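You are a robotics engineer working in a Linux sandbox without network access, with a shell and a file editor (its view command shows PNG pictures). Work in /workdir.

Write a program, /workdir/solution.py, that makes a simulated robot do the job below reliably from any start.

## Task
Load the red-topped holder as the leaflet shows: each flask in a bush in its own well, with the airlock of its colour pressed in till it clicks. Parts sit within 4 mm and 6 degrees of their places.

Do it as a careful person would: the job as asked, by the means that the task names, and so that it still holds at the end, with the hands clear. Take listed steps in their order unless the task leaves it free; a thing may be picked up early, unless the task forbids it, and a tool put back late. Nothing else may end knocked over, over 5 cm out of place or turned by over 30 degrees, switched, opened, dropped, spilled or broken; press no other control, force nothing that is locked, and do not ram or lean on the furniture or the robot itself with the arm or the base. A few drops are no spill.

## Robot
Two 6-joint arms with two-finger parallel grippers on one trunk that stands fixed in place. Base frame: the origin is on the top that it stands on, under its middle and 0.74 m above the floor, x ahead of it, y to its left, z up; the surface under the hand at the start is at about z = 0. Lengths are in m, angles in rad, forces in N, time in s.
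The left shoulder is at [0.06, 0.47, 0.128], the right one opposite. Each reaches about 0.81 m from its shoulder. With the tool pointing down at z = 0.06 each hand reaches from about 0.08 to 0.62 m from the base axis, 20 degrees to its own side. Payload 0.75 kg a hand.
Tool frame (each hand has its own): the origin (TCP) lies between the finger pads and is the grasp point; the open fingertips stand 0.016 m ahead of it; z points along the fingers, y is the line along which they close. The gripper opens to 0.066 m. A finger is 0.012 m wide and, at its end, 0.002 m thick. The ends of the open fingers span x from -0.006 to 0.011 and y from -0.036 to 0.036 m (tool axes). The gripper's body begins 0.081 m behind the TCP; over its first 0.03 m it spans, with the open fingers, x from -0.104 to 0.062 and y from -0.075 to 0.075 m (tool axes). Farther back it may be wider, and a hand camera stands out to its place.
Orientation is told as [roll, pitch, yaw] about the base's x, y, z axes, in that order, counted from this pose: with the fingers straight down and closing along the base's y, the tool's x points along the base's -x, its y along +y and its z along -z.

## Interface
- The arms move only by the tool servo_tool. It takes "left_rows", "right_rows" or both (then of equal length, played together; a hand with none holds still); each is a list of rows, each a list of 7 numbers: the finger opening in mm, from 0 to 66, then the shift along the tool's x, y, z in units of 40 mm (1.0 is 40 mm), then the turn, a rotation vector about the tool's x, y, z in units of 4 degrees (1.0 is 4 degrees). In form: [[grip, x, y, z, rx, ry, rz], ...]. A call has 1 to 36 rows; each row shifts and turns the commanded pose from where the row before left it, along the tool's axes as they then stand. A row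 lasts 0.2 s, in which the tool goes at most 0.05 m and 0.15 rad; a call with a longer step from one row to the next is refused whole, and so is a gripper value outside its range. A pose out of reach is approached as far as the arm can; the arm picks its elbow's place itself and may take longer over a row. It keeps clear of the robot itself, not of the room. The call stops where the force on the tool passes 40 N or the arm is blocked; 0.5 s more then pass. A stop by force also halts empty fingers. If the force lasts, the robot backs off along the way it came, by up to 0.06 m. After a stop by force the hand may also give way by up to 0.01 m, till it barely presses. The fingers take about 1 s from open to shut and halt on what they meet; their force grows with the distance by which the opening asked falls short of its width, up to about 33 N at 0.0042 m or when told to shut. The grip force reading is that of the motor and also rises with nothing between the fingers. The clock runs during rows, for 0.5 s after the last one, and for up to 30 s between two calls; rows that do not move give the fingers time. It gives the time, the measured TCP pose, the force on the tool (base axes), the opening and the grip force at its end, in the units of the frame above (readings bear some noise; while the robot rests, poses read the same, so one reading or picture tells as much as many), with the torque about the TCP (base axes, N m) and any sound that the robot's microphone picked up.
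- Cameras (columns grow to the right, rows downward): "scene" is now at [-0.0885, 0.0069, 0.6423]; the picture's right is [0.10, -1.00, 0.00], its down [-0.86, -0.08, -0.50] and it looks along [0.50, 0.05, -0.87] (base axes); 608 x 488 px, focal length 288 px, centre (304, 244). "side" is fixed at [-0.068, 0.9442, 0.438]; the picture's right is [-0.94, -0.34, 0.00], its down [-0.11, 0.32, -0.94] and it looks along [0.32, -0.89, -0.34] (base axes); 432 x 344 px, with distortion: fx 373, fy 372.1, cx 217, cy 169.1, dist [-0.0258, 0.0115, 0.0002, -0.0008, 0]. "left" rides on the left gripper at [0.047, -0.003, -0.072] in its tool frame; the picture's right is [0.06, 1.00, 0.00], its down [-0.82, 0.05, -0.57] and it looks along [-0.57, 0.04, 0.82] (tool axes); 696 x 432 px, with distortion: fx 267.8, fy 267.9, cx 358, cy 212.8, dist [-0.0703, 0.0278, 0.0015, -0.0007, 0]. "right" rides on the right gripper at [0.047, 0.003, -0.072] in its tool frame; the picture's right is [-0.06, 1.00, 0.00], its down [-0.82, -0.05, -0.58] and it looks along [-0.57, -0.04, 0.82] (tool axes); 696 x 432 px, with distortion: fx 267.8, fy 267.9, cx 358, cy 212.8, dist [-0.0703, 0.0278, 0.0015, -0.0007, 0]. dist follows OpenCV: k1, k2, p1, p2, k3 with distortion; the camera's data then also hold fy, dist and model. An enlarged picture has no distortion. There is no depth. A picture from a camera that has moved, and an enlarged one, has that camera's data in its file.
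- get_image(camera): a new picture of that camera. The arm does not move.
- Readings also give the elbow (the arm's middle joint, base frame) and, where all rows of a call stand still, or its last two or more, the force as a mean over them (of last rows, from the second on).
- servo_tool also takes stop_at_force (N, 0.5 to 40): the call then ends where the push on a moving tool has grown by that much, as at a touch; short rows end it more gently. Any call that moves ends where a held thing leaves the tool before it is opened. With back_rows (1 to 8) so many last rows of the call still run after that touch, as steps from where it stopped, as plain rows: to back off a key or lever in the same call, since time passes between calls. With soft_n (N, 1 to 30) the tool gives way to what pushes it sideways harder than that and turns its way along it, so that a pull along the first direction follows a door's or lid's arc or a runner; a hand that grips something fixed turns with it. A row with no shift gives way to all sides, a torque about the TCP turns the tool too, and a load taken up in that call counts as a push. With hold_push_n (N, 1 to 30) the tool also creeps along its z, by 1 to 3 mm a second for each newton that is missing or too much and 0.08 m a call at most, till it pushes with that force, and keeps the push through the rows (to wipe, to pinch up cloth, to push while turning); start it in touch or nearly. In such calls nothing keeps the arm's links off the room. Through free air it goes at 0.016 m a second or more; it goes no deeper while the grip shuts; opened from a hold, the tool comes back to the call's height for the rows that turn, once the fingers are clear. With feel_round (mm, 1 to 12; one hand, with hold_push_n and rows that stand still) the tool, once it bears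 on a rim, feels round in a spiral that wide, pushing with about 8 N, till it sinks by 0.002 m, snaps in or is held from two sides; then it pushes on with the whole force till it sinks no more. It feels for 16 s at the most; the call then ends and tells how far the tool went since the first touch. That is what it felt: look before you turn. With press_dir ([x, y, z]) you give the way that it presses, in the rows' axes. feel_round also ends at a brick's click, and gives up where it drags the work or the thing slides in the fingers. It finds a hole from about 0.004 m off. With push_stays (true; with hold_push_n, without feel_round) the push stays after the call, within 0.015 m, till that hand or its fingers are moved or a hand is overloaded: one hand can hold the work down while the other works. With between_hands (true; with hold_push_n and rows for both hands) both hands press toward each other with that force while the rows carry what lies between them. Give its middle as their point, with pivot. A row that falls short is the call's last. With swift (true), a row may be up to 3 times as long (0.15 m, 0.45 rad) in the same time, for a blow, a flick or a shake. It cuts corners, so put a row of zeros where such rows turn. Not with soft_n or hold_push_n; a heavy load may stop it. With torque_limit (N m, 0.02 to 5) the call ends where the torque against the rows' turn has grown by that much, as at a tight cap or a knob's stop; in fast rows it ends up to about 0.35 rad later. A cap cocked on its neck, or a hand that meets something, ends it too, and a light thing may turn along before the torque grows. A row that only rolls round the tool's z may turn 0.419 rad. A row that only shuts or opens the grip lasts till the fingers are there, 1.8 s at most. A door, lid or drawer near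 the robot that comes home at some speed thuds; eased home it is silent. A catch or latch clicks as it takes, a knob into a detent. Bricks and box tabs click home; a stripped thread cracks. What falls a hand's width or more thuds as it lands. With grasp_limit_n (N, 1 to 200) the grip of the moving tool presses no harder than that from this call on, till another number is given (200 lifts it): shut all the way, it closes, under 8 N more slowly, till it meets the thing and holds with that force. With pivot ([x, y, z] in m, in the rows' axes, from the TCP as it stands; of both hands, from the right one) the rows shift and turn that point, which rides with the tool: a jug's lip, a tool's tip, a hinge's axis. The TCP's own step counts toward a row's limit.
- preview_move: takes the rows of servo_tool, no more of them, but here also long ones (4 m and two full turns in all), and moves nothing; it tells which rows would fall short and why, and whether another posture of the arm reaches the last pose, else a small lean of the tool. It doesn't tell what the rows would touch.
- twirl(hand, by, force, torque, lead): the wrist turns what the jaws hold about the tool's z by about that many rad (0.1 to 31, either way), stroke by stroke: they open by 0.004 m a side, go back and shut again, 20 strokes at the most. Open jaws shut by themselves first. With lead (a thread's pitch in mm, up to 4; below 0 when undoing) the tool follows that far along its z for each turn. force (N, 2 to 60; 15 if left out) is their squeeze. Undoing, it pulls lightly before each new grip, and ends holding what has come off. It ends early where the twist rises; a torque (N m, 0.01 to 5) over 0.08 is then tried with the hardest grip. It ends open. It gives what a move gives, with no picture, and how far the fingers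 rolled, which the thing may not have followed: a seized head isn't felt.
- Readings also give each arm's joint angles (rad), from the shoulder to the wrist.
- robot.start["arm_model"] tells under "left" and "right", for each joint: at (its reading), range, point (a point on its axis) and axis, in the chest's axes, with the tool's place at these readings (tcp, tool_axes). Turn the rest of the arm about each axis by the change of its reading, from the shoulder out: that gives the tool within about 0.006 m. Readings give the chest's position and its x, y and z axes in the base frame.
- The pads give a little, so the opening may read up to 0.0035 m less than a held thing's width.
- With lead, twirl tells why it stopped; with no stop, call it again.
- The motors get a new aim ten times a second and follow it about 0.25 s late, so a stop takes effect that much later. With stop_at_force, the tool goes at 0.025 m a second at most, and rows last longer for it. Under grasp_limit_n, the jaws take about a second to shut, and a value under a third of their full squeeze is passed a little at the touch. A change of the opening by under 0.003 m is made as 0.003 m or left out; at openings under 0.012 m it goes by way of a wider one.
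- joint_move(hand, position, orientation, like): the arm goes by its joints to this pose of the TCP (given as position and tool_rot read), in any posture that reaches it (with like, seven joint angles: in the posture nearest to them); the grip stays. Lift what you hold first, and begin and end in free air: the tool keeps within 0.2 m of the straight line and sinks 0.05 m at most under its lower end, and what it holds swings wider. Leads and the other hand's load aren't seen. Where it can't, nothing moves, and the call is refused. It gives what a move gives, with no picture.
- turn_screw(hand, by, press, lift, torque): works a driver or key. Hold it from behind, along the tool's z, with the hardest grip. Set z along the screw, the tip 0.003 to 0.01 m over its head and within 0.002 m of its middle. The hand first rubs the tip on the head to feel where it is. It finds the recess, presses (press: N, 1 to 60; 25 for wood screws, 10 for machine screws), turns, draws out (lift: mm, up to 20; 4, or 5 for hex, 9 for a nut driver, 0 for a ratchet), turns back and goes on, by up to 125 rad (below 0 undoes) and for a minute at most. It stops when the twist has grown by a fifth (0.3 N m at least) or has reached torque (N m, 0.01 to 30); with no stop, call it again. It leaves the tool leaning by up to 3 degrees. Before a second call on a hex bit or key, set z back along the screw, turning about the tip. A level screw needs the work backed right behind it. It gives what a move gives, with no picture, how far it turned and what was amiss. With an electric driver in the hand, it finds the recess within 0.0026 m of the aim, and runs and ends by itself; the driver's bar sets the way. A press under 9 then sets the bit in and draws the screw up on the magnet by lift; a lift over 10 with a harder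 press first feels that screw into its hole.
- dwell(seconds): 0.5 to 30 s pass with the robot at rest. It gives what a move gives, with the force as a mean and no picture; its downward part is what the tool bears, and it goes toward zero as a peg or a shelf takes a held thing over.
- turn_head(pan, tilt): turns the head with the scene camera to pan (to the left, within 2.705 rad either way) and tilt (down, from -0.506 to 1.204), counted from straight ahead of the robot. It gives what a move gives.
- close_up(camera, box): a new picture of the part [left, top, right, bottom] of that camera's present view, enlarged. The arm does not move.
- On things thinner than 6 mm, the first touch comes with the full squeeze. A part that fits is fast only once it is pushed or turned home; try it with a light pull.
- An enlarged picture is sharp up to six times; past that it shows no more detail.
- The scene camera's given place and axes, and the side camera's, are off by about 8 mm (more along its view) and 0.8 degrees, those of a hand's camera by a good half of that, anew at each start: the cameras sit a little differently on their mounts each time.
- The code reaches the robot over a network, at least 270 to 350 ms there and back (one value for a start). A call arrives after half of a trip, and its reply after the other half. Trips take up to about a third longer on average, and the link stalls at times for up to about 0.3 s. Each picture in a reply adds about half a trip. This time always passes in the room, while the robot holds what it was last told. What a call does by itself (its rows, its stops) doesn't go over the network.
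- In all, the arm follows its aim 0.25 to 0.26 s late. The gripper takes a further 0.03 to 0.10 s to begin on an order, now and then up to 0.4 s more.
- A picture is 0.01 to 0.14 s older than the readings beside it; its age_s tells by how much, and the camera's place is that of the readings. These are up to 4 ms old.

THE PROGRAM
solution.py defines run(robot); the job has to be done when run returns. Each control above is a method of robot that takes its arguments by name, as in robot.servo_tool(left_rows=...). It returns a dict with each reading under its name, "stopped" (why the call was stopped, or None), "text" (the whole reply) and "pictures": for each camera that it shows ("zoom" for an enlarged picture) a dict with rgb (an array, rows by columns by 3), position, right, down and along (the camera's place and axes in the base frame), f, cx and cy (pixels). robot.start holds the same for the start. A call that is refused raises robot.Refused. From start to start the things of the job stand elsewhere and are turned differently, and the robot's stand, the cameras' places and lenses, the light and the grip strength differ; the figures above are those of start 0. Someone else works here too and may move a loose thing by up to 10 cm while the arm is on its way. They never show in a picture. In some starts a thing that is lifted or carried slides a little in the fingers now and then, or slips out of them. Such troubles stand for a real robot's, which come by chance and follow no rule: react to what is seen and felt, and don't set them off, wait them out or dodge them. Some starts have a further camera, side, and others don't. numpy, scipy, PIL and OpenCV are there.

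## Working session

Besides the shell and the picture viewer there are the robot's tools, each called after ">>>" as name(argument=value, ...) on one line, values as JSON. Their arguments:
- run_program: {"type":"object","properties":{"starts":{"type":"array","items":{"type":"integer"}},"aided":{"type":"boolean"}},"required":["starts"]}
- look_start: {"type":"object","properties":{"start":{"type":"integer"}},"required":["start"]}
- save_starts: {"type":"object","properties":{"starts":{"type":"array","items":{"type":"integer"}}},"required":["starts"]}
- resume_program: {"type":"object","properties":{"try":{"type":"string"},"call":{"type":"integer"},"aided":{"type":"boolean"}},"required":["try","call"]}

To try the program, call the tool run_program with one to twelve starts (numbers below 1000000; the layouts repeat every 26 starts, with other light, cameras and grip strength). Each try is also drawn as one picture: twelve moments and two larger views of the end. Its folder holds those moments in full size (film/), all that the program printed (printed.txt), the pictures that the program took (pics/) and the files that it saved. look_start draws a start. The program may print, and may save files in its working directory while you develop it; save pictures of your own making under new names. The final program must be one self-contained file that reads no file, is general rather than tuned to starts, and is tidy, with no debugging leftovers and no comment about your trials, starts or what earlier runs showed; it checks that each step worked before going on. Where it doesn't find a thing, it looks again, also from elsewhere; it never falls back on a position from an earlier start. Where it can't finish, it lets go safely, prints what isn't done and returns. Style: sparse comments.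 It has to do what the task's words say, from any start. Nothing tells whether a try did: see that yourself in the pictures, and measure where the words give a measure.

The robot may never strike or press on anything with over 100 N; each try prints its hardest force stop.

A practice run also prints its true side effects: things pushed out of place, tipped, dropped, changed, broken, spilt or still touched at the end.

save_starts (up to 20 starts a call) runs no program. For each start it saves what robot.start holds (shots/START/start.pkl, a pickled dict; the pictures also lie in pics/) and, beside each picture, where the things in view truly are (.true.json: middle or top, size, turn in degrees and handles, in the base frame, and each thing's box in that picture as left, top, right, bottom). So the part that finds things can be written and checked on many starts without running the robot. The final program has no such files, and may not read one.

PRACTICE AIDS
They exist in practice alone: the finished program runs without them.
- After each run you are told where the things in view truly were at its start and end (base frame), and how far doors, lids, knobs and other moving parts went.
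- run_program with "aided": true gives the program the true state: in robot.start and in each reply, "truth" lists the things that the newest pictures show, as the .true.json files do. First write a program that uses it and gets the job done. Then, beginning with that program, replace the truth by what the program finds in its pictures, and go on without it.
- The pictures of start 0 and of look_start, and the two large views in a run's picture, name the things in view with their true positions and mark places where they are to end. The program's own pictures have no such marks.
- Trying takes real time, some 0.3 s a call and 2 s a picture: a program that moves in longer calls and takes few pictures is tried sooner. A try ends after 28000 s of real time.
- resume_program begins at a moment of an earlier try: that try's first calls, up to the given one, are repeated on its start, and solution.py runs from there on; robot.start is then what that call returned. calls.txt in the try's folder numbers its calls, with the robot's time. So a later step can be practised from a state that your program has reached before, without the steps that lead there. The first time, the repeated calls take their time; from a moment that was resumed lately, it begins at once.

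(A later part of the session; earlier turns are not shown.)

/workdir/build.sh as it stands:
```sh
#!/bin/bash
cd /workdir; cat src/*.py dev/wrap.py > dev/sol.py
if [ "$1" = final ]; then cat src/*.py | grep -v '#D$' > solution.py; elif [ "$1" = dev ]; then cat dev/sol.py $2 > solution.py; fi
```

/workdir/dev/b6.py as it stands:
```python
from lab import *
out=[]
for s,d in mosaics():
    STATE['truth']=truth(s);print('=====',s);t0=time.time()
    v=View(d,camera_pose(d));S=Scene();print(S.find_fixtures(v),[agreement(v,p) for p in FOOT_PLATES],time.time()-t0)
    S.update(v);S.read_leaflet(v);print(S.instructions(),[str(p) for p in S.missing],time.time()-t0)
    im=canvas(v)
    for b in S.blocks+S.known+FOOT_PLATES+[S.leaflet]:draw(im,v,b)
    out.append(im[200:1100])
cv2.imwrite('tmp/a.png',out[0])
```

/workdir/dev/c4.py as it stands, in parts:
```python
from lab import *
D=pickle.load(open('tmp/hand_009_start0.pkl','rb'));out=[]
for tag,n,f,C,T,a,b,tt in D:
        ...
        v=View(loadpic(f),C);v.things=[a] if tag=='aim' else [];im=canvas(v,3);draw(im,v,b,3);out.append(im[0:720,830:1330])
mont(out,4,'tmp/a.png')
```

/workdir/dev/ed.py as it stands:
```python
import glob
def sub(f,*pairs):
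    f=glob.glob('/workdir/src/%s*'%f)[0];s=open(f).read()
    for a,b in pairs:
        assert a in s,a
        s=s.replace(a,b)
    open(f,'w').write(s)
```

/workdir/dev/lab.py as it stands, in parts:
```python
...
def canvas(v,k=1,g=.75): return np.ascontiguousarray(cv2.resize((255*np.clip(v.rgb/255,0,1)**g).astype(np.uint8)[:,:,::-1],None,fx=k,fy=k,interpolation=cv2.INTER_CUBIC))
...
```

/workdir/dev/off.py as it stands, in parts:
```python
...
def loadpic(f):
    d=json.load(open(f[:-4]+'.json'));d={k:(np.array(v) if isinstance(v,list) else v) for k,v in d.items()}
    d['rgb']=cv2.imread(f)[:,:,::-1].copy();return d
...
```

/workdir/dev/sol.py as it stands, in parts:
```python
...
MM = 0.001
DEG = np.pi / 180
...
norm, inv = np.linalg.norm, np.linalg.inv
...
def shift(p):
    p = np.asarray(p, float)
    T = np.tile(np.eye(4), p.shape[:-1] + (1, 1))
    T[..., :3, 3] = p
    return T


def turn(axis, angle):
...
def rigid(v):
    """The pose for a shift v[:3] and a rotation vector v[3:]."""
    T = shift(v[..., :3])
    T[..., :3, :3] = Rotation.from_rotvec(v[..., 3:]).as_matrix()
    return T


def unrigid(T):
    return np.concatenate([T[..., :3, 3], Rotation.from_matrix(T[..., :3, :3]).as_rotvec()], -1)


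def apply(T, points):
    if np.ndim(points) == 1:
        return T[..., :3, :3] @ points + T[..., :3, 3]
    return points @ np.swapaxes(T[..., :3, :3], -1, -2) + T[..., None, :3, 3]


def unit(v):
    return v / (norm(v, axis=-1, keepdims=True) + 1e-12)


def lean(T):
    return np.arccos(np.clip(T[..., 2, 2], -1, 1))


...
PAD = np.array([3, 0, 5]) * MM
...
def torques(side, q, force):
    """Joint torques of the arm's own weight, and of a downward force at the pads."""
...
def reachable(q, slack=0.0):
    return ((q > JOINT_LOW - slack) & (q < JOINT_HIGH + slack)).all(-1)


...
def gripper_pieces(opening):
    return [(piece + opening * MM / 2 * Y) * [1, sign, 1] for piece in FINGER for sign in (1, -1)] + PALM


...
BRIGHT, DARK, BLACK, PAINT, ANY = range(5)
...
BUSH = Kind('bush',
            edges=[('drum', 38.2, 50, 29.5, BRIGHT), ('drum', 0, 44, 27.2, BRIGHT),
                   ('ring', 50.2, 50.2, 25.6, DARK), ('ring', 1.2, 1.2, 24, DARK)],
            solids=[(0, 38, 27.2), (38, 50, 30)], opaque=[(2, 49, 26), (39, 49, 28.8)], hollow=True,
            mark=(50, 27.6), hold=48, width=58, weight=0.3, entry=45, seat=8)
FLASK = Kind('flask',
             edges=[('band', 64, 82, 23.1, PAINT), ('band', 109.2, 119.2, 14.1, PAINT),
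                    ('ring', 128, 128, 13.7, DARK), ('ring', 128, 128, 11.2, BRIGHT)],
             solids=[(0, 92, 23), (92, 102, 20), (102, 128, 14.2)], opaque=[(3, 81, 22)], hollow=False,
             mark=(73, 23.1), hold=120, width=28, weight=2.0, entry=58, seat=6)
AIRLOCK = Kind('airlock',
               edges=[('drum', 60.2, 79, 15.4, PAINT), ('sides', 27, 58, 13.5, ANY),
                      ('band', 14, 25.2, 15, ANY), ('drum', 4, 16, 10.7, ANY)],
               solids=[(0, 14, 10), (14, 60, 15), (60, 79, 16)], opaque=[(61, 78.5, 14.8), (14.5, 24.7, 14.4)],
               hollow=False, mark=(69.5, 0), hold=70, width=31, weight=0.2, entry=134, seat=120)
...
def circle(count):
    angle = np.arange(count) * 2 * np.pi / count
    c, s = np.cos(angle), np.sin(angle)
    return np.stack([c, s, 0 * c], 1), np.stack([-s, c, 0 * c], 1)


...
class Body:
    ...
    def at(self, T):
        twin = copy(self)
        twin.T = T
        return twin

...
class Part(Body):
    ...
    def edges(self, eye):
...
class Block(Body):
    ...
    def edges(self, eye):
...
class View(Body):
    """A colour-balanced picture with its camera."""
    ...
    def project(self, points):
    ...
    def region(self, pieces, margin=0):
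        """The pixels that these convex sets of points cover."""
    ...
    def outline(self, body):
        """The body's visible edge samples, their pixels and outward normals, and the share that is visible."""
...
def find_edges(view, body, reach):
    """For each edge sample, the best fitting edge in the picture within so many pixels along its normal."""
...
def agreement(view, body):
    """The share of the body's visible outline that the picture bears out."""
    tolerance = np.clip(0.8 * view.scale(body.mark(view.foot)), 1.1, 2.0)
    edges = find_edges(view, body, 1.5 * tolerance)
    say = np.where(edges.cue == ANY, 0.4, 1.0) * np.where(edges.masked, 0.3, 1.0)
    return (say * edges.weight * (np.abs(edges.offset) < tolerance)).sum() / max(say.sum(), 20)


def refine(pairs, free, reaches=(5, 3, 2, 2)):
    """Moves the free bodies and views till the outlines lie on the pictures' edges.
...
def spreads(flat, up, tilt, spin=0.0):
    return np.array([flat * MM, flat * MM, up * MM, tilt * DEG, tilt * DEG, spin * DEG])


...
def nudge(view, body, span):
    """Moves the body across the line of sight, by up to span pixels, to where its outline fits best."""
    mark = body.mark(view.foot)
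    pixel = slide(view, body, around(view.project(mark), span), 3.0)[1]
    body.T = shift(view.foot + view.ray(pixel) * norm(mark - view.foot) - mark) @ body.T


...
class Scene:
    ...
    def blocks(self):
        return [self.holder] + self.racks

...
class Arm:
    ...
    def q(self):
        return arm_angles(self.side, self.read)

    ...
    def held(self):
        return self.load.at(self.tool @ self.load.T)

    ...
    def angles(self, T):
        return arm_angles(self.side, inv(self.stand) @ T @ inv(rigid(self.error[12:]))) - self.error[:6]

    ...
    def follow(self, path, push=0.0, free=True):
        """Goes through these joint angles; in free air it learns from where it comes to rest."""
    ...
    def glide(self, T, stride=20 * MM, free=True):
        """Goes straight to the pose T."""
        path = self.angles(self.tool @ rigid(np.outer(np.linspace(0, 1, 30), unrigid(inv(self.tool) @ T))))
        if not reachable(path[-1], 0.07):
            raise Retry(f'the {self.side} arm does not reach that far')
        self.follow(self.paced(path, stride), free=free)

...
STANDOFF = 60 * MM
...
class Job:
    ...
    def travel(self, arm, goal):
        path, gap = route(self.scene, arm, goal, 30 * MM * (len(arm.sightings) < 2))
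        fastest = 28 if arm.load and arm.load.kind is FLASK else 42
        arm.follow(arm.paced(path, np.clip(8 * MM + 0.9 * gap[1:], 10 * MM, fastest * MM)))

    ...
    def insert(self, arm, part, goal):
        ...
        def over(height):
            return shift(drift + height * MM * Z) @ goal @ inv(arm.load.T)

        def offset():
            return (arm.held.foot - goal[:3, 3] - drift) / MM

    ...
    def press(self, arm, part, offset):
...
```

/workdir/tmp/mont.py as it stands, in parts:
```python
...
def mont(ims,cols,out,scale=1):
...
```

```bash
cd /workdir && grep -v '^\.\.\.' runs/009_start0/printed.txt | cut -c1-200 | sed -n '95,230p'
```

```text
[161 262] aim True 0.80 0.80 0.26 [0.6 0.1 0.6]
[163 264] load red flask 0.87 [ 0.   0.  -0.1 -0.9 -0.6  0.3] TRUE-off [ 0.7 -0.4  0.6] tilt 0
[168 271] over [ 0.3 -0.5 57. ] [-2.9  3.7 -2.7]
[169 273] in [-0.  -0.1 44.6] [0.5 0.4 0.1]
[170 275] home [ 0.2 -1.2  0.4] [-0.1  0.7  0.1]
[181 284] === carry yellow flask left [429.9 236.4   0. ] -> [266.  50.   6.] cost 0.04 0.02 tilt 0.30 [-32.4   7.5 102.1   0.7  53.8 -12.6]
[183 291] spot yellow flask 0.80 [ 1.  -0.1  0.3] 0.11 TRUE-off [-0.1 -0.4  0.3] tilt 0
[186 296] at grasp [-0.5  0.2  1. ] [-0.3 -0.3  2.8]
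[187 298] gripped 26.90
[189 299] load yellow flask 0.87 [-0.5  0.1 -0.7 10.5 -4.4 -3.3] TRUE-off [ 0.4 -0.5  0.6] tilt 1
[189 299] vantage [0. 0. 0.] 64.00 64.00
[191 304] load yellow flask 0.87 [ 0.   0.   0.   2.6  0.5 -0.8] TRUE-off [-0.1 -0.8  0.8] tilt 0
[191 304] aim True 0.66 0.66 0.21 [ 0.4 -0.9  0.3]
[193 307] over [ 0.6 -0.  57. ] [-1.3  3.8 -3.2]
[194 309] in [ 0.   0.8 45.4] [ 1.  -1.1  0. ]
[195 311] home [ 1.8 -0.1  3.6] [ 0.3 -0.1  0.5]
[206 321] track yellow flask 0.79 [ 2.3  0.7 -0. ] TRUE-off [ 0.3 -0.3 -0. ] tilt 0
[206 321] === carry blue flask left [206.  477.9   0. ] -> [351.  50.   6.] cost 0.08 0.01 tilt 0.15 [  5.5 -46.5 147.2  -3.2  70.7   3. ]
[208 327] spot blue flask 0.76 [ 0.1 -0.4  0.4] 0.13 TRUE-off [0.4 0.  0.4] tilt 0
[210 331] at grasp [-0.3 -0.   1. ] [-1.7 -0.1  2.3]
[211 333] gripped 27.20
[213 334] load blue flask 0.82 [-0.3  0.  -0.2 -0.8 -2.1  0.1] TRUE-off [ 0.8 -1.   0.5] tilt 0
[213 334] vantage [0. 0. 0.] 68.00 68.00
[215 341] load blue flask 0.81 [ 0.1 -0.  -0.1 -0.8  0.1  0.1] TRUE-off [-0.4 -0.2 -0.1] tilt 0
[215 341] aim True 0.61 0.61 0.21 [-0.  -0.2  0.7]
[218 345] over [-0.1 -0.3 56.5] [-2.1  3.1 -4.1]
[219 347] in [ 0.1 -0.4 45.3] [ 0.5 -0.4 -0.1]
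[220 349] home [-0.4 -0.3  0.4] [ 0.6 -0.9 -0.1]
[231 359] === carry green flask left [386.5 512.8   0. ] -> [266. -35.   6.] cost 0.04 0.01 tilt 0.30 [  7.5 -12.4 125.6  -0.1  49.4  -8.4]
[233 365] spot green flask 0.80 [1.4 0.2 0.3] 0.01 TRUE-off [ 0.7 -0.9  0.3] tilt 0
[235 369] at grasp [-0.5 -0.1 -1.8] [ 0.1 -1.3  1.3]
[236 370] gripped 27.20
[238 372] load green flask 0.84 [ 0.1  0.  -0.3 -1.3 -2.3  0.4] TRUE-off [ 1.1 -0.5  0.6] tilt 0
[238 372] vantage [0. 0. 0.] 69.00 69.00
[240 380] load green flask 0.79 [ 0.1 -0.   0.2  1.4  0.7 -0.4] TRUE-off [-0.9 -0.8  0.1] tilt 0
[240 380] aim True 0.84 0.84 0.22 [-0.1 -0.9 -0.2]
[245 387] over [ 1.3 -2.2 58.1] [0.1 0.6 0.8]
[246 388] in [-0.8  1.9 42.2] [ 0.3  1.  -0.8]
[247 390] home [-0.2 -0.4  0.4] [ 0.2 -1.5  9.6]
[258 401] track green flask 0.76 [-0.7  1.9  0. ] TRUE-off [ 0.3 -0.  -0. ] tilt 0
[258 401] === carry yellow airlock right [ 476.  -118.9   -0. ] -> [268.4  51.  120. ] cost 0.32 0.02 tilt 0.30 [37.9 29.7 77.8  5.2 56.6  4.5]
[260 408] spot yellow airlock 0.93 [ 3.1  0.5 -2.4] 0.21 TRUE-off [ 1.   0.5 -2.9] tilt 0
[265 416] at grasp [-2.  -0.9 -1.2] [0.  0.3 2.3]
[267 419] gripped 30.40
[269 421] load yellow airlock 0.92 [  -1.    -0.2    0.7    0.2 -103.1    0. ] TRUE-off [ 5.1  3.4 -2.6] tilt 0
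Trying again: the yellow airlock cannot go in as it is held.
[271 423] load yellow airlock 0.96 [-0.  -0.1  0.1  6.1  1.5 -1.1] TRUE-off [ 5.1  2.8 -3. ] tilt 0
[273 425] load yellow airlock 0.91 [  0.6   0.2  -1.8  -0.3 103.9   0.2] TRUE-off [ 1.6  0.8 -1.1] tilt 5
[274 428] down 6 [479.  -80.7   4. ] [ 5.7  4.4 -0.5]
[275 429] down 0 [480.7 -78.5   0.2] [0.2 0.2 1.3]
[276 430] down -3 [480.9 -78.3  -0.4] [ 2.6  3.5 -0.6]
[287 441] track yellow airlock 0.91 [-2.9  0.2 -0. ] TRUE-off [-1.4 -0.1 -0.5] tilt 0
[287 441] === carry yellow airlock right [478.6 -78.1  -0. ] -> [268.4  51.  120. ] cost 0.31 0.02 tilt 0.30 [41.2 35.7 67.4  4.1 61.2  8.2]
[289 449] spot yellow airlock 0.97 [ 3.   0.4 -2.1] 0.31 TRUE-off [ 1.5  0.2 -2.6] tilt 0
[291 453] at grasp [ 0.8 -0.9 -0.5] [-4.  -4.3  0.1]
[292 455] gripped 30.40
[294 456] load yellow airlock 0.91 [  0.3  -0.3  -0.8 -20.5   1.4   6.2] TRUE-off [ 1.7  0.9 -1.6] tilt 1
[294 456] vantage [0. 0. 0.] 100.00 100.00
[296 461] load yellow airlock 0.92 [ 0.1 -0.2 -0.3 -3.6  1.1  1.1] TRUE-off [-0.2  0.6 -1.4] tilt 1
[296 461] aim False 0.74 0.71 0.74 [-0.   0.4 -0.2]
[298 464] over [-0.1  0.4 20.4] [ 1.2  2.9 -1.4]
[299 466] in [-0.2  0.7  7.2] [3.7 7.  1.8]
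[300 467] press 8 [-1.3 -3.3  2.9] 0.89 [2.7 3.9 1.2]
[300 468]    !! servo_tool None snap
[301 468] press 15 [-3.  -7.9 -0.3] 1.69 [ 2.8  6.1 11.7]
[312 479] === carry blue airlock left [ 127.5 -165.9   -0. ] -> [349.4  49.5 120. ] cost 0.59 0.17 tilt 0.42 [-83.1  46.1  50.3  -2.5  59.1  -1.8]
[314 488] spot blue airlock 0.92 [-0.3 -1.2 -1.9] 0.23 TRUE-off [-0.9 -1.1 -2.4] tilt 0
[316 492] at grasp [-0.3  0.3 -0.2] [-0.4  7.7 -0.4]
[317 494] gripped 30.40
[319 495] load blue airlock 0.85 [  -0.9    0.2    0.7   -3.7 -100.1    1.4] TRUE-off [ 0.1 -6.1 -2. ] tilt 0
[319 495] vantage [0. 0. 0.] 100.00 100.00
[321 500] load blue airlock 0.95 [  1.4  -0.2  -2.5   2.1 106.5  -0.8] TRUE-off [-0.1 -1.2 -1.1] tilt 6
[321 500] aim False 0.52 0.87 0.43 [ 0.  -0.3  0.5]
[324 505] over [ 0.2 -0.3 18.1] [-1.  -0.5  2.1]
[325 507] in [-0.2 -0.3  4.8] [ 1.3 -0.3  2. ]
[325 508]    !! servo_tool None snap
[326 508] press 8 [-2.   1.  -0.7] 0.83 [ 4.4 -3.8 15.1]
[337 518] === carry green airlock right [  96.9 -227.6   -0. ] -> [265.5 -33.  120. ] cost 0.09 0.02 tilt 0.30 [ 80.6 -24.8 146.5   1.8  42.6  13.6]
[339 525] spot green airlock 0.97 [ 1.1  1.3 -1.9] 0.32 TRUE-off [ 1.   1.5 -2.4] tilt 0
[341 529] at grasp [ 0.2  0.1 -0.9] [-1.6  0.   2.8]
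[342 531] gripped 30.40
[344 532] load green airlock 0.92 [ -0.7  -0.4  -1.3 -12.5  -2.9   3.8] TRUE-off [ 0.5  1.3 -0.9] tilt 1
[344 532] vantage [0. 0. 0.] 100.00 100.00
[346 537] load green airlock 0.95 [ 0.   0.   0.  -1.1  1.4  0.3] TRUE-off [ 0.8  0.7 -1.2] tilt 0
[346 537] aim False 0.44 0.87 0.80 [ 0.6  0.6 -0.3]
[349 541] over [-0.2  0.4 19.4] [-2.3 -4.2 -2.4]
[350 543] in [0.1 1.7 7.5] [-0.9  0.7  2. ]
[351 544] press 8 [-0.5 -0.1  0.1] 0.82 [0.8 1.8 8.4]
[351 545]    !! servo_tool None snap
[352 545] press 15 [-0.3 -0.7 -1. ] 0.89 [ 1.6  2.9 21.5]
[363 555] === carry red airlock right [ 317.5 -480.2   -0. ] -> [ 100. -120.    0.] cost 4.51 0.02 tilt 0.30 [ -2.8 -20.1 143.2   1.7  41.6  14.4]
[365 562] spot red airlock 0.96 [ 3.  -2.1 -2.2] 0.31 TRUE-off [ 2.4 -1.2 -2.7] tilt 0
[368 568] at grasp [ 0.4  0.9 -0.2] [-0.4 -0.2  2.1]
[369 569] gripped 30.10
[371 571] load red airlock 0.87 [  -1.4   -0.4    0.2   23.6 -106.9   -5.7] TRUE-off [ 6.7 -3.4 -2.2] tilt 0
[373 576] load red airlock 0.85 [ -0.    0.3   0.4 -16.8 -36.5   2.9] TRUE-off [ 2.5  7.  -3.3] tilt 7
[374 578] down 6 [  98.6 -119.4    5.4] [ 0.  -1.1  1.5]
[375 580] down 0 [ 100.5 -120.6    0.1] [-0.3  0.8  1.3]
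[376 581] down -3 [ 100.2 -120.6   -2.5] [ 0.2 -0.3  1.5]
[377 582] down -6 [ 100.3 -119.1   -3. ] [ 0.3 -1.2  8.9]
[388 592] track red airlock 0.11 [ 0.4 -1.5 -0. ] TRUE-off [ 4.8 10.8 -0.5] tilt 0
[388 592] found red airlock 0.94 [  95.4 -130.6   -0. ] 0.00 TRUE-off [-0.6  0.4 -0.5] tilt 0
[388 592] === carry red airlock left [  95.4 -130.6   -0. ] -> [351.4 135.1 120. ] cost 0.02 0.00 tilt 0.30 [-86.1  41.7  56.7  -1.5  63.9  -5.1]
[390 602] spot red airlock 0.96 [-0.4 -0.7 -2.2] 4.89 TRUE-off [-0.3 -2.9 -2.6] tilt 0
[392 606] at grasp [ 0.6 -0.9 -0.8] [-1.   5.7 -0.8]
[393 608] gripped 30.40
[395 609] load red airlock 0.90 [-0.3  0.1  0.3 13.6 -4.9 -4.1] TRUE-off [ 0.5 -5.2 -1.8] tilt 1
[395 609] vantage [0. 0. 0.] 96.00 96.00
[397 614] load red airlock 0.94 [ 0.4 -0.  -1.5  6.8 99.4 -2.5] TRUE-off [-0.  -1.2 -0.3] tilt 6
[397 614] aim False 0.56 0.69 0.46 [ 0.1 -0.3  0.8]
[399 618] over [ 0.3 -0.2 19.1] [ 2.5 -3.8  0.6]
[400 620] in [-0.3 -0.5  5. ] [ 0.9 -0.1  1.6]
[400 621]    !! servo_tool None snap
[401 621] press 8 [-0.9  1.7 -1. ] 0.43 [ 2.2 -2.7 15.6]
The holder is loaded.
[412 631] cpu 33.82 wall 1205.64
```

```bash
cd /workdir && cat > dev/c5.py <<'E'
from lab import *
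D=pickle.load(open('tmp/hand_009_start0.pkl','rb'));out=[]
for tag,n,f,C,T,a,b,tt in D:
    if (tag,n) in(('spot',260),('load',294),('load',296),('spot',314),('load',321),('load',344)):
        v=View(loadpic(f),C);k=6;im=canvas(v,k)
        eye=v.foot;tow=unit(np.cross(b.axis,np.cross(eye-b.foot,b.axis)))
        for h,r in((4,10.7),(14,15),(25.2,15),(31,13.5),(40,13.5),(50,13.5),(60.2,15.4),(79,15.4)):
            u=v.project(b.foot+(b.axis*h+tow*r)*MM);u=(u+.5)*k-.5
            cv2.circle(im,tuple(np.rint(u).astype(int).tolist()),2,(255,0,255),-1);cv2.putText(im,str(h),(int(u[0])+6,int(u[1])+4),0,.4,(255,0,255))
        c=v.project(b.foot+b.axis*.045)*k
        out.append(cv2.getRectSubPix(im,(640,760),tuple(c.tolist())))
mont(out,3,'tmp/a.png')
E
timeout 100 python3 dev/c5.py
```

```text
(no output)
```

View /workdir/tmp/a.png

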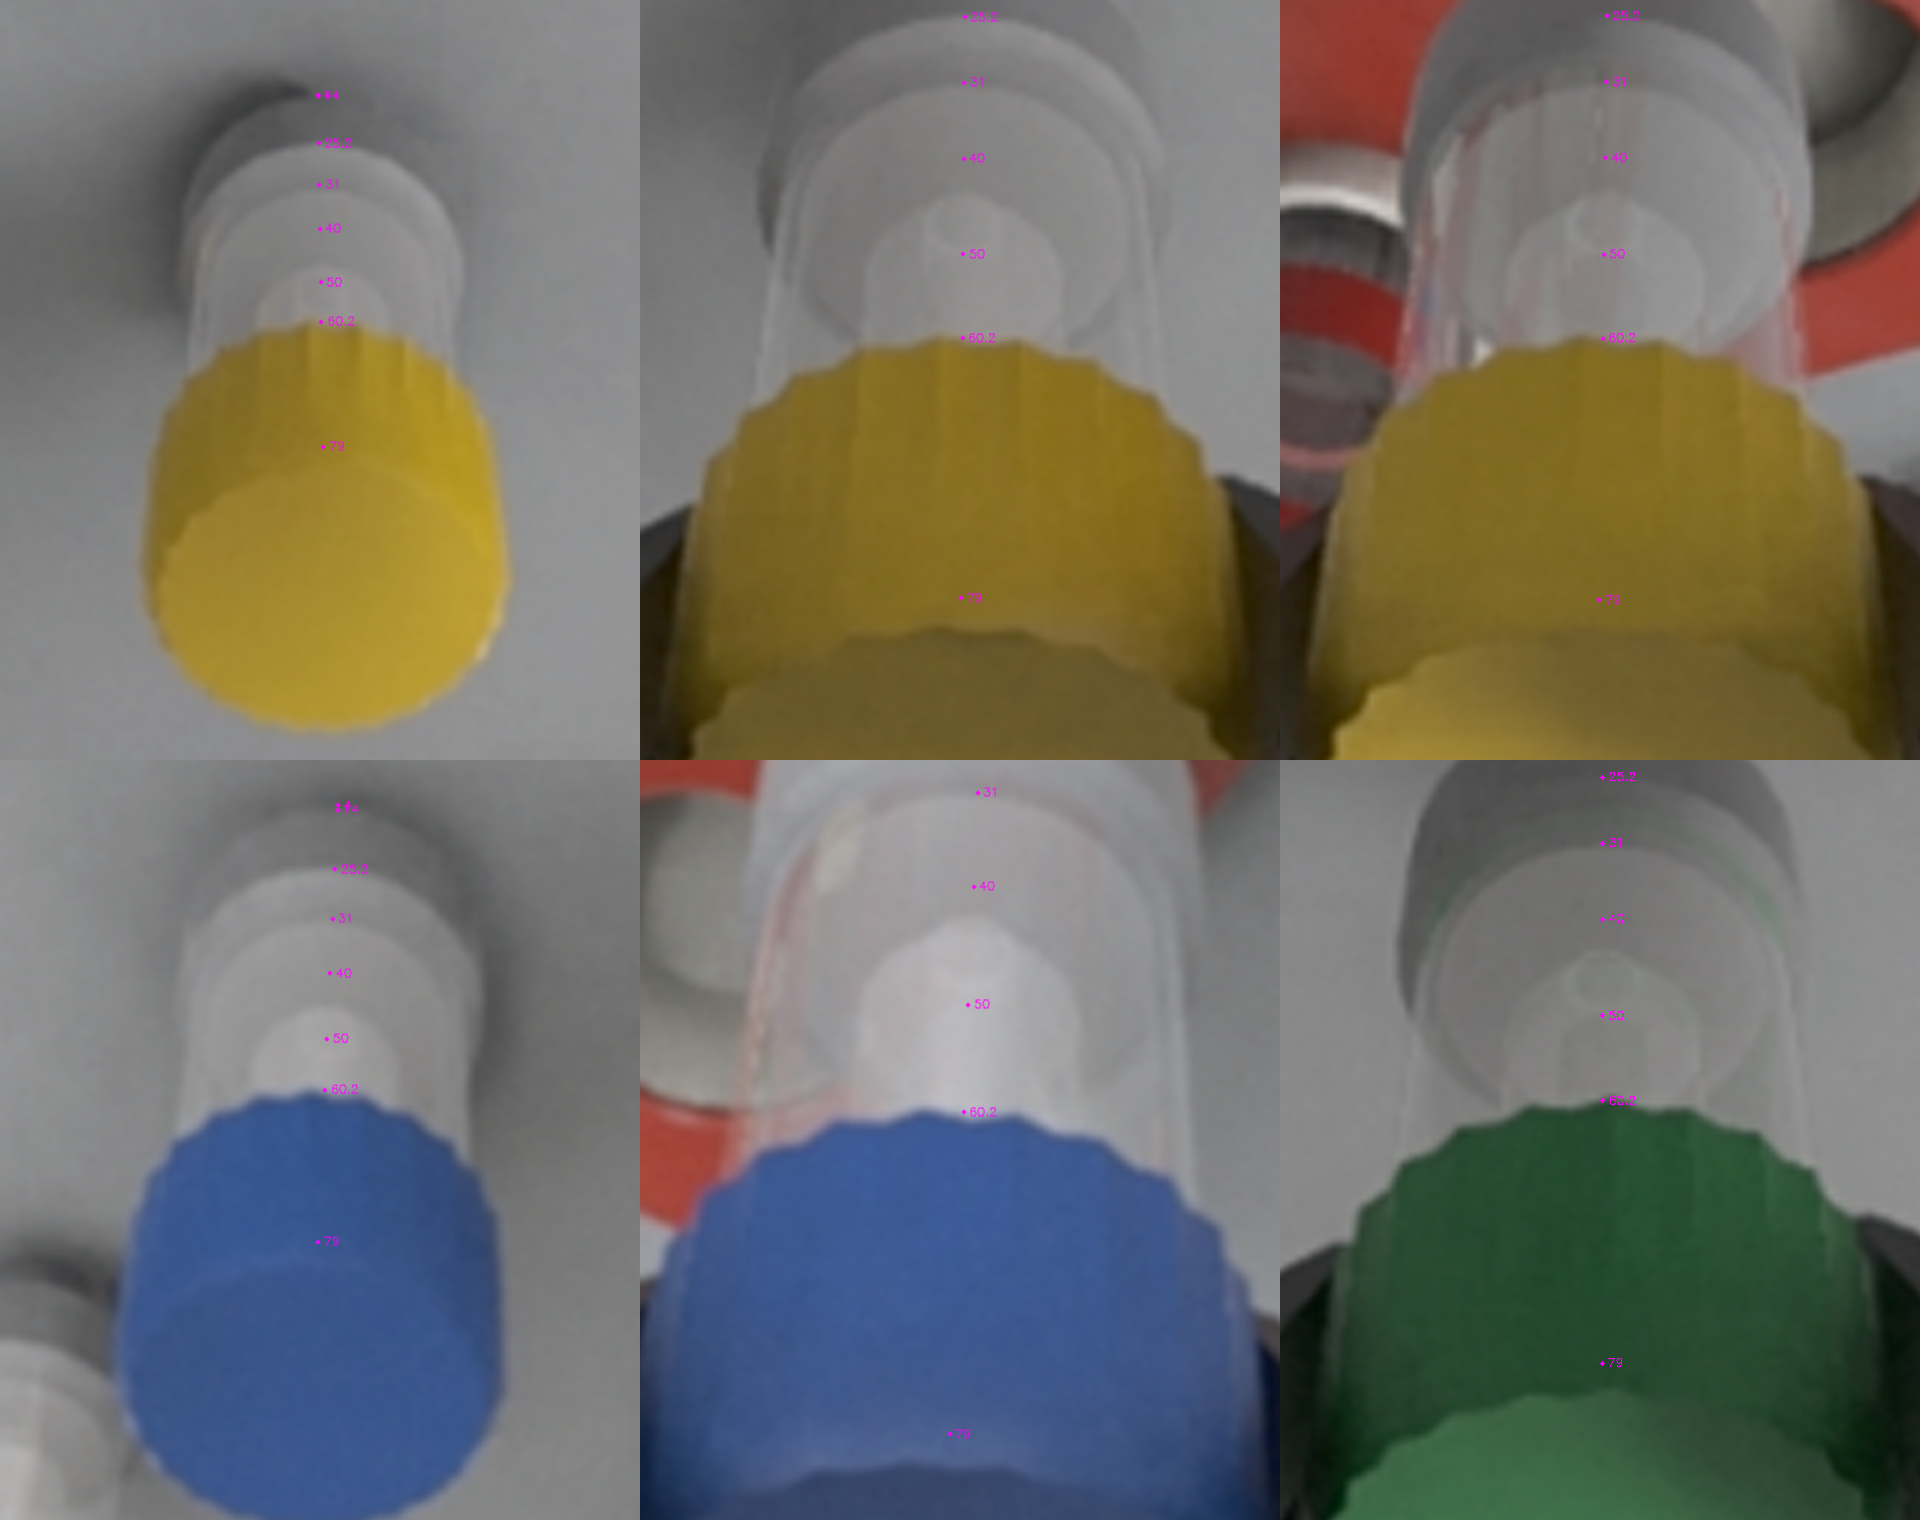

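```bash
cd /workdir && cat > dev/c6.py <<'E'
from lab import *
D=pickle.load(open('tmp/hand_009_start0.pkl','rb'));V=[]
for tag,n,f,C,T,a,b,tt in D:
    if tag!='aim' and b.kind.name=='airlock' and n not in(269,271,319,371,373,390,395,273):
        t=[t for t in tt if t['name']==str(b)][0]
        if tag=='spot':b.T=shift(b.foot)
        V.append((View(loadpic(f),C),b,np.array(t['centre']),tag,n))
def kind(p):
    return AIRLOCK._replace(edges=[('drum',p[0],p[1],p[2],PAINT),('sides',30,58,p[3],ANY),('band',p[4],p[5],p[6],ANY),('ring',p[7],p[7],p[8],ANY)],opaque=[(p[0]+.8,p[1]-.5,p[2]-.5),(p[4]+.5,p[5]-.5,p[6]-.6)])
p=np.array([60.2,79,15.4,13.5,14,25.2,15,27.5,12.])
import sol
circ=sol.circle;sol.circle=lambda n:circ(40)
for it,reach in enumerate((5,4,3,3,2,2,2,2)):
    obs=[]
    for v,b,c,tag,n in V:
        b.kind=kind(p);e=find_edges(v,b,reach);loc=apply(inv(b.T),e.point)/MM;r=norm(loc[:,:2],axis=1);h=loc[:,2]
        ri=np.array([2,3,6,8])[np.abs(r[:,None]-p[[2,3,6,8]]).argmin(1)];dh=np.abs(h[:,None]-p[[0,1,4,5,7]]);hi=np.where(dh.min(1)<1e-6,np.array([0,1,4,5,7])[dh.argmin(1)],-1)
        obs.append((loc,ri,hi,e.pixel+e.normal*e.offset[:,None],e.normal,e.weight))
    def res(x):
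        out=[]
        for k,((v,b,c,tag,n),(loc,ri,hi,u,nn,w)) in enumerate(zip(V,obs)):
            T=b.T@rigid(np.r_[x[9+5*k:14+5*k]*MM,0]);P=np.c_[unit(loc[:,:2])*x[ri][:,None],np.where(hi>=0,x[hi],loc[:,2])]*MM
            out+=[((v.project(apply(T,P))-u)*nn).sum(1)*np.sqrt(w),(apply(T,.04*Z)-c)/MM*[1,1,2],T[:2,2]/DEG*(8 if tag=='spot' else 2)]
        return np.concatenate(out)
    s=least_squares(res,np.r_[p,np.zeros(5*len(V))],loss='soft_l1',f_scale=.7);p=s.x[:9]
    for k,(v,b,c,tag,n) in enumerate(V):b.T=b.T@rigid(np.r_[s.x[9+5*k:14+5*k]*MM,0])
    print(p,s.cost)
out=[]
for v,b,c,tag,n in V:
    b.kind=kind(p);print(tag,n,(apply(b.T,.04*Z)-c)/MM,lean(b.T)/DEG,agreement(v,b))
E
timeout 300 python3 dev/c6.py; python3 - <<'E'
import json
for t in json.load(open('/workdir/shots/0/pics/000_scene.true.json')) if False else []:print(t)
E
ls shots/0/pics; python3 -c "
import json,glob
d=json.load(open(glob.glob('/workdir/shots/0/pics/*scene*true*')[0]))
d=d if isinstance(d,list) else d.get('things',d)
print([t for t in d if 'airlock' in t['name']][0])"
```

```text
000_left.json
000_left.png
000_left.true.json
000_right.json
000_right.png
000_right.true.json
000_scene.json
000_scene.png
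000_scene.true.json
000_side.json
000_side.png
000_side.true.json
{'name': 'red topped airlock', 'centre': [0.318, -0.481, 0.04], 'size': [0.032, 0.032, 0.079], 'yaw': -84.0, 'tilt': 0, 'foot_top_z': [0.0, 0.079], 'box': [504, 223, 534, 247]}Traceback (most recent call last):
  File "/workdir/dev/c6.py", line 5, in <module>
    t=[t for t in tt if t['name']==str(b)][0]
      ~~~~~~~~~~~~~~~~~~~~~~~~~~~~~~~~~~~~^^^
IndexError: list index out of range
```

```bash
cd /workdir && sed -i "s/t\['name'\]==str(b)/t['name']==b.colour+' topped airlock'/; s/\.04\*Z/.0395*Z/g; s/np.array(t\['centre'\])/np.r_[t['centre'][:2],.0395 if tag=='spot' else t['centre'][2]]/" dev/c6.py && timeout 300 python3 dev/c6.py
```

```text
[61.03 78.41 15.39 13.27 15.16 26.22 14.98 29.31 11.86] 621.9944636848329
[61.42 78.51 15.42 13.26 15.38 26.47 14.95 29.87 11.93] 444.8130036436002
[61.43 78.54 15.4  13.26 15.46 26.52 14.97 29.84 11.88] 336.1139741819697
[61.5  78.55 15.41 13.25 15.49 26.56 14.97 29.79 11.83] 324.96059230365347
[61.56 78.57 15.41 13.24 15.54 26.63 14.97 29.64 11.73] 240.1416407373122
[61.57 78.58 15.41 13.24 15.57 26.66 14.97 29.49 11.66] 234.2676187535608
[61.58 78.59 15.4  13.24 15.57 26.67 14.97 29.4  11.61] 224.78223750115896
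[61.59 78.59 15.4  13.24 15.58 26.68 14.97 29.37 11.59] 222.58742028373004
spot 260 [-0.34 -0.39 -0.35] 0.030874372516392256 0.9108945547678825
spot 289 [ 0.23 -0.63 -0.06] 0.024436530064445468 0.920420965224362
load 294 [ 0.38  0.08 -0.27] 1.4823907584517522 0.8829678569521224
load 296 [-0.75 -0.73 -0.13] 1.1813008435870687 0.8772239685058594
spot 314 [-1.08  0.64 -0.1 ] 0.04084672913554862 0.8926117732277455
load 321 [-0.75 -0.03  0.17] 5.01224659012228 0.858624104649324
spot 339 [0.44 0.07 0.05] 0.05474543219212013 0.9331233962797201
load 344 [-0.11  0.02  0.19] 0.8000551327363321 0.8360507327672008
load 346 [-0.11 -0.56  0.13] 0.2758231817626368 0.9130184210221701
spot 365 [ 0.78 -0.74 -0.07] 0.034374066516989904 0.9093779000368987
load 397 [-0.89 -0.26  0.79] 5.343613779158573 0.891326427012682
```

```bash
cd /workdir && cat > tmp/t.py <<'E'
import sys;sys.path.insert(0,'dev')
from ed import sub
sub('20',("""               edges=[('drum', 60.2, 79, 15.4, PAINT), ('sides', 27, 58, 13.5, ANY),
                      ('band', 14, 25.2, 15, ANY), ('drum', 4, 16, 10.7, ANY)],
               solids=[(0, 14, 10), (14, 60, 15), (60, 79, 16)], opaque=[(61, 78.5, 14.8), (14.5, 24.7, 14.4)],
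               hollow=False, mark=(69.5, 0), hold=70,""","""               edges=[('drum', 61.5, 78.6, 15.4, PAINT), ('sides', 30, 59, 13.25, ANY), ('ring', 29.4, 29.4, 11.6, ANY),
                      ('band', 15.5, 26.6, 15, ANY), ('drum', 4, 17, 10.7, ANY)],
               solids=[(0, 14, 10), (14, 61, 15), (61, 79, 16)], opaque=[(62.2, 78.1, 14.8), (16, 26.1, 14.4)],
               hollow=False, mark=(70, 0), hold=70.5,"""))
E
python3 tmp/t.py; ./build.sh; cat > dev/c7.py <<'E'
from lab import *
D=pickle.load(open('tmp/hand_009_start0.pkl','rb'))
for tag,n,f,C,T,a,b,tt in D:
    if tag=='load' and b.kind.name=='airlock':
        t=[t for t in tt if t['name']==b.colour+' topped airlock'][0];v=View(loadpic(f),C);v.open=~v.region([apply(T,p) for p in gripper_pieces(30.4)[:6]],3)
        a.kind=AIRLOCK;pads=T@shift(PAD);o=[]
        for swing in (0,-3,3,-6,6,-10,10):
            found=a.at(pads@turn('y',swing*DEG)@inv(pads)@a.T);nudge(v,found,30)
            refine([(v,found)],{found:(pads,np.array([6*MM,2*MM,6*MM,.3*DEG,.1*DEG,.3*DEG]))},(9,6,4))
            refine([(v,found)],{found:(pads,np.array([6*MM,2*MM,6*MM,DEG,3*DEG,DEG]))},(4,3,2,2))
            o.append('%5.1f:%.2f'%(unrigid(inv(pads)@found.T@inv(a.T)@pads)[4]/DEG,agreement(v,found)))
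            if swing==0:off=(found.middle-t['centre'])/MM
        print(n,t['tilt'],'%.1f'%(lean(a.T)/DEG),*o,off)
E
timeout 300 python3 dev/c7.py; timeout 500 python3 dev/b6.py 2>&1 | grep -i airlock | cut -c1-150
```

```text
269 0 0.0  -0.7:0.89  -0.7:0.89  -0.6:0.89  -6.7:0.80  -0.6:0.89 -12.5:0.78   5.9:0.56 [ 0.37 -0.09 -0.06]
271 0 5.9  -0.8:0.83  -0.8:0.83   5.1:0.92  -6.9:0.76   5.2:0.92  -7.1:0.78   5.2:0.91 [ 3.57  2.19 -1.48]
273 5 0.3  -0.9:0.75  -0.9:0.74   2.0:0.66  -6.5:0.74   5.2:0.88  -6.9:0.72   5.2:0.88 [ 3.65  2.68 -1.11]
294 1 0.2  -0.7:0.87  -0.8:0.87  -0.7:0.87  -6.7:0.81  -0.7:0.87 -12.6:0.72   6.3:0.59 [ 0.42  0.13 -0.23]
296 1 0.5  -0.8:0.89  -0.8:0.89  -0.7:0.88  -7.1:0.85   5.4:0.70  -7.2:0.85   9.4:0.66 [-0.78 -0.77  0.  ]
319 0 0.1  -0.5:0.82  -3.7:0.61  -0.5:0.82  -6.7:0.77  -0.5:0.82 -12.2:0.68   1.0:0.68 [-0.83  0.22  0.65]
321 6 0.1  -0.9:0.78  -1.3:0.79   5.2:0.88  -6.5:0.68   5.3:0.89  -7.3:0.71   5.3:0.89 [ 1.71 -3.64 -1.37]
344 1 0.3  -1.0:0.89  -1.0:0.89  -0.9:0.89  -6.9:0.76  -0.9:0.88  -9.4:0.80   6.0:0.53 [-0.12 -0.05  0.42]
346 0 0.3  -0.8:0.92  -0.8:0.92  -0.8:0.92  -6.9:0.83   5.1:0.80  -7.0:0.83   6.5:0.63 [-0.08 -0.55  0.21]
371 0 0.1  -0.6:0.82  -0.7:0.82  -0.6:0.81  -6.9:0.77   3.2:0.72 -11.6:0.71   6.6:0.52 [ 1.09 -1.04  0.35]
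373 7 0.4  -0.9:0.75  -3.3:0.74   5.3:0.85  -6.2:0.76   5.4:0.86  -6.6:0.77   5.4:0.85 [ 1.19  4.8  -1.38]
395 1 5.5  -1.3:0.77  -1.4:0.79   4.6:0.77  -6.6:0.69   4.6:0.77  -7.2:0.74   4.9:0.76 [ 0.62 -3.77 -0.52]
397 6 0.3  -1.1:0.79  -1.2:0.79   4.9:0.91  -6.9:0.77   4.9:0.90  -7.0:0.71   7.8:0.85 [ 1.55 -3.65 -0.63]
[-1 0] found yellow airlock 0.91 [ 343.59 -510.37    0.  ] 0.00 TRUE-off [-1.41  1.63 -0.5 ] tilt 0
[-1 0] found red airlock 0.90 [  62.58 -190.52    0.  ] 0.00 TRUE-off [-0.42  0.48 -0.5 ] tilt 0
[-1 0] found blue airlock 0.89 [ 235.55 -542.98    0.  ] 0.00 TRUE-off [-1.45  1.02 -0.5 ] tilt 0
[-1 0] found green airlock 0.51 [ 188.81 -514.05   15.87] 89.85 TRUE-off [-2.7   1.    0.97] tilt 89
[-1 0] found green airlock 0.95 [350.37  74.83   0.  ] 0.00 TRUE-off [-1.63 -0.17 -0.5 ] tilt 0
[-1 0] found blue airlock 0.94 [ 213.52 -316.7     0.  ] 0.00 TRUE-off [-0.48  1.3  -0.5 ] tilt 0
[-1 0] found yellow airlock 0.93 [  80.23 -170.25    0.  ] 0.00 TRUE-off [-0.77  0.75 -0.5 ] tilt 0
[-1 0] found red airlock 0.88 [263.6 166.7   6. ] 0.00 TRUE-off [-1.4 -0.3 -0.5] tilt 0
[-1 0] found yellow airlock 0.92 [ 366.09 -344.3     0.  ] 0.00 TRUE-off [-1.91  0.7  -0.5 ] tilt 0
[-1 0] found green airlock 0.92 [ 224.34 -459.75    0.  ] 0.00 TRUE-off [-0.66  1.25 -0.5 ] tilt 0
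[-1 0] found blue airlock 0.91 [ 103.06 -326.04    0.  ] 0.00 TRUE-off [ 0.06  0.96 -0.5 ] tilt 0
[-1 0] found red airlock 0.76 [ 134.73 -530.43   16.  ] 0.00 TRUE-off [-0.27  0.57 -0.5 ] tilt 0
[-1 0] found green airlock 0.94 [ 536.08 -261.03    0.  ] 0.00 TRUE-off [-3.92  1.97 -0.5 ] tilt 0
[-1 0] found blue airlock 0.93 [  69.33 -128.68    0.  ] 0.00 TRUE-off [-0.67  0.32 -0.5 ] tilt 0
[-1 0] found red airlock 0.93 [397.37 -31.27   0.  ] 0.00 TRUE-off [-2.63  0.73 -0.5 ] tilt 0
[-1 0] found yellow airlock 0.91 [ 147.15 -322.65    0.  ] 0.00 TRUE-off [-0.85  0.35 -0.5 ] tilt 0
```

```bash
cd /workdir && cat > tmp/t.py <<'E'
import sys;sys.path.insert(0,'dev')
from ed import sub
sub('50',("""            short = np.clip(path[-1] - self.q, -0.012, 0.012)
            share = 0.4 * (np.abs(path[-1] - start).max() < 0.03)
            self.sag = np.clip(self.sag + (0.9 - share) * short, -0.03, 0.03)
            self.stick = np.clip(0.9 * self.stick + share * self.way * short, -0.002, 0.008)
""","""            short = np.clip(path[-1] - self.q, -0.012, 0.012)
            self.sag = np.clip(self.sag + 0.3 * short, -0.03, 0.03)
            self.stick = np.clip(self.stick + 0.12 * self.way * short, -0.3 * self.friction(path[-1]), 0.012)
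"""),
("""    def lead(self, q, push):""","""    def friction(self, q):
        return (np.array([2.4, 11, 6, 2, 5.2, 2.3]) + [0, 1.35, 0, 0, 0, 0] * np.abs(torques(self.side, q, 0)[0])) / 1000

    def lead(self, q, push):"""),
("""        friction = (np.array([3, 11, 7, 3, 4.5, 3]) + [0, 1.35, 0, 0, 0, 0] * np.abs(weight)) / 1000
""",""),
("self.way * (friction + self.stick)","self.way * (self.friction(q) + self.stick)"),
("""        self.command = self.rest
        self.way, self.sag, self.stick = np.zeros((3, 6))""","""        self.command, self.way, self.sag = self.rest, np.zeros(6), self.sag / 2"""),
("""        for _ in range(4):
            if norm((apply""","""        for _ in range(3):
            if norm((apply"""),
("""    def settle(self, T""","""    def backed(self, T, distance):
        \"\"\"The pose T drawn back along the fingers by that distance, or as far as the arm reaches.\"\"\"
        poses = T @ shift(np.outer(np.linspace(-distance, 0, 13), Z))
        return poses[reachable(self.angles(poses), 0.05).argmax()]

    def settle(self, T"""))
sub('20',("weight=2.0","weight=2.6"))
sub('60',("    able = reachable(q).all(0)\n","    able = reachable(q[[0, 1, 3]], 0.04 * bool(arm.load)).all(0)\n"))
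sub('70',("""            tilt = 5 if lean(part.T) > 10 * DEG else 1.5
            refine([(view, found)], {found: (shift(found.handle), spreads(8, 5, tilt, tilt))}, (7, 5, 3, 2, 2))
""","""            refine([(view, found)], {found: (shift(found.handle), spreads(8, 5, 5 * toppled, 5 * toppled))}, (7, 5, 3))
            refine([(view, found)], {found: (shift(found.handle), spreads(8, 5, tilt, tilt))}, (3, 2, 2))
"""),
("""        sight, trials = unit(part.middle - view.foot), []
""","""        sight, toppled, trials = unit(part.middle - view.foot), lean(part.T) > 10 * DEG, []
        tilt = 2 * (toppled or part.kind is FLASK)
"""),
("""        for swing in (0, -5, 5, -12, 12, -22, 22, -35, 35, -50, 50):
            if best[0] > 0.6 and abs(swing) > 5:
                break""","""        for swing in (0, -4, 4, -8, 8, -13, 13, -19, 19, -26, 26, -35, 35, -45, 45):
            if best[0] > (0.75 if arm.load.kind is AIRLOCK else 0.6) and abs(swing) > 8:
                break"""),
("""            refine([(view, found)], {found: (pads, np.array([6 * MM, 2 * MM, 6 * MM, DEG, 6 * DEG, DEG]))}, (9, 6, 4, 3, 2))
            best = max(best, (agreement(view, found) - 0.003 * abs(swing), found), key=lambda trial: trial[0])
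""","""            for turns, reaches in (((0.3, 0.1, 0.3), (9, 6, 4)), ((1, 3, 1), (4, 3, 2, 2))):
                refine([(view, found)], {found: (pads, np.r_[6 * MM, 2 * MM, 6 * MM, np.radians(turns)])}, reaches)
            swung = norm(found.axis - arm.held.axis) / DEG
            best = max(best, (agreement(view, found) - 0.005 * min(swung, 16), found), key=lambda trial: trial[0])
"""),
("""        if target is not holder and target.kind is FLASK:
            refine([(view, target)], {view: (shift(view.foot), spreads(1, 0.2, 0))}, (3, 2))
""","""        if anchor is not holder:
            view.things.remove(anchor)
            anchor = Part(FLASK._replace(edges=FLASK.edges[1:]), anchor.colour, anchor.T)
            refine([(view, anchor)], {view: (shift(view.foot), spreads(2, 0.2, 0))}, (4, 3, 2))
"""),
("agreement(view, anchor) > 0.45 and","agreement(view, anchor) > 0.4 and"),
("min(len(view.outline(target)[1]), 100) - 0.4","min(len(view.outline(target)[1]), 60) - 0.4"),
("self.travel(arm, part.T @ grasp @ shift(-STANDOFF * Z))","self.travel(arm, arm.backed(part.T @ grasp, STANDOFF))"),
("PAD, 1.2 * MM)","PAD, (1.4 if part.kind is BUSH else 2.2) * MM)"),
("arm.settle(pose, PAD, 1.5 * MM)","arm.settle(pose, PAD, 1.8 * MM)"),
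("arm.glide(arm.tool @ shift(-45 * MM * Z), 16 * MM, free=False)","arm.glide(arm.backed(arm.tool, 45 * MM), 16 * MM, free=False)"),
("arm.load.foot, 0.7 * MM)","arm.load.foot, 1.3 * MM)"),
("""        for attempt, miss in enumerate(np.array([0 * X, 0 * X, X,""","""        self.link.sounds = ''
        for attempt, miss in enumerate(np.array([0 * X, 0 * X, 0 * X, X,"""),
("self.press(arm, part, offset)","self.press(arm, part, over, offset)"),
("""    def press(self, arm, part, offset):
        self.link.sounds = ''
        for push in (8, 15, 20, 24, 28, 32):
            sunk = shift(-np.clip(offset()[2], 0, 3) * MM * Z) @ arm.tool
            arm.follow([arm.angles(sunk)], push, free=False)
""","""    def press(self, arm, part, over, offset):
        for push in (8, 12, 16, 20, 24, 28):
            height = offset()[2]
            arm.follow([arm.angles(over(height - np.clip(height, 0, 4)))], push, free=False)
"""),
("self.scene.blocks[:1]]","[holder]]"),("[(view, block) for block in [holder]]","[(view, holder)]"),("spaces * 1.0","spaces"))
E
python3 tmp/t.py; ./build.sh dev; python3 -c "import sys;sys.path.insert(0,'dev');import sol"
```

```text
(no output)
```

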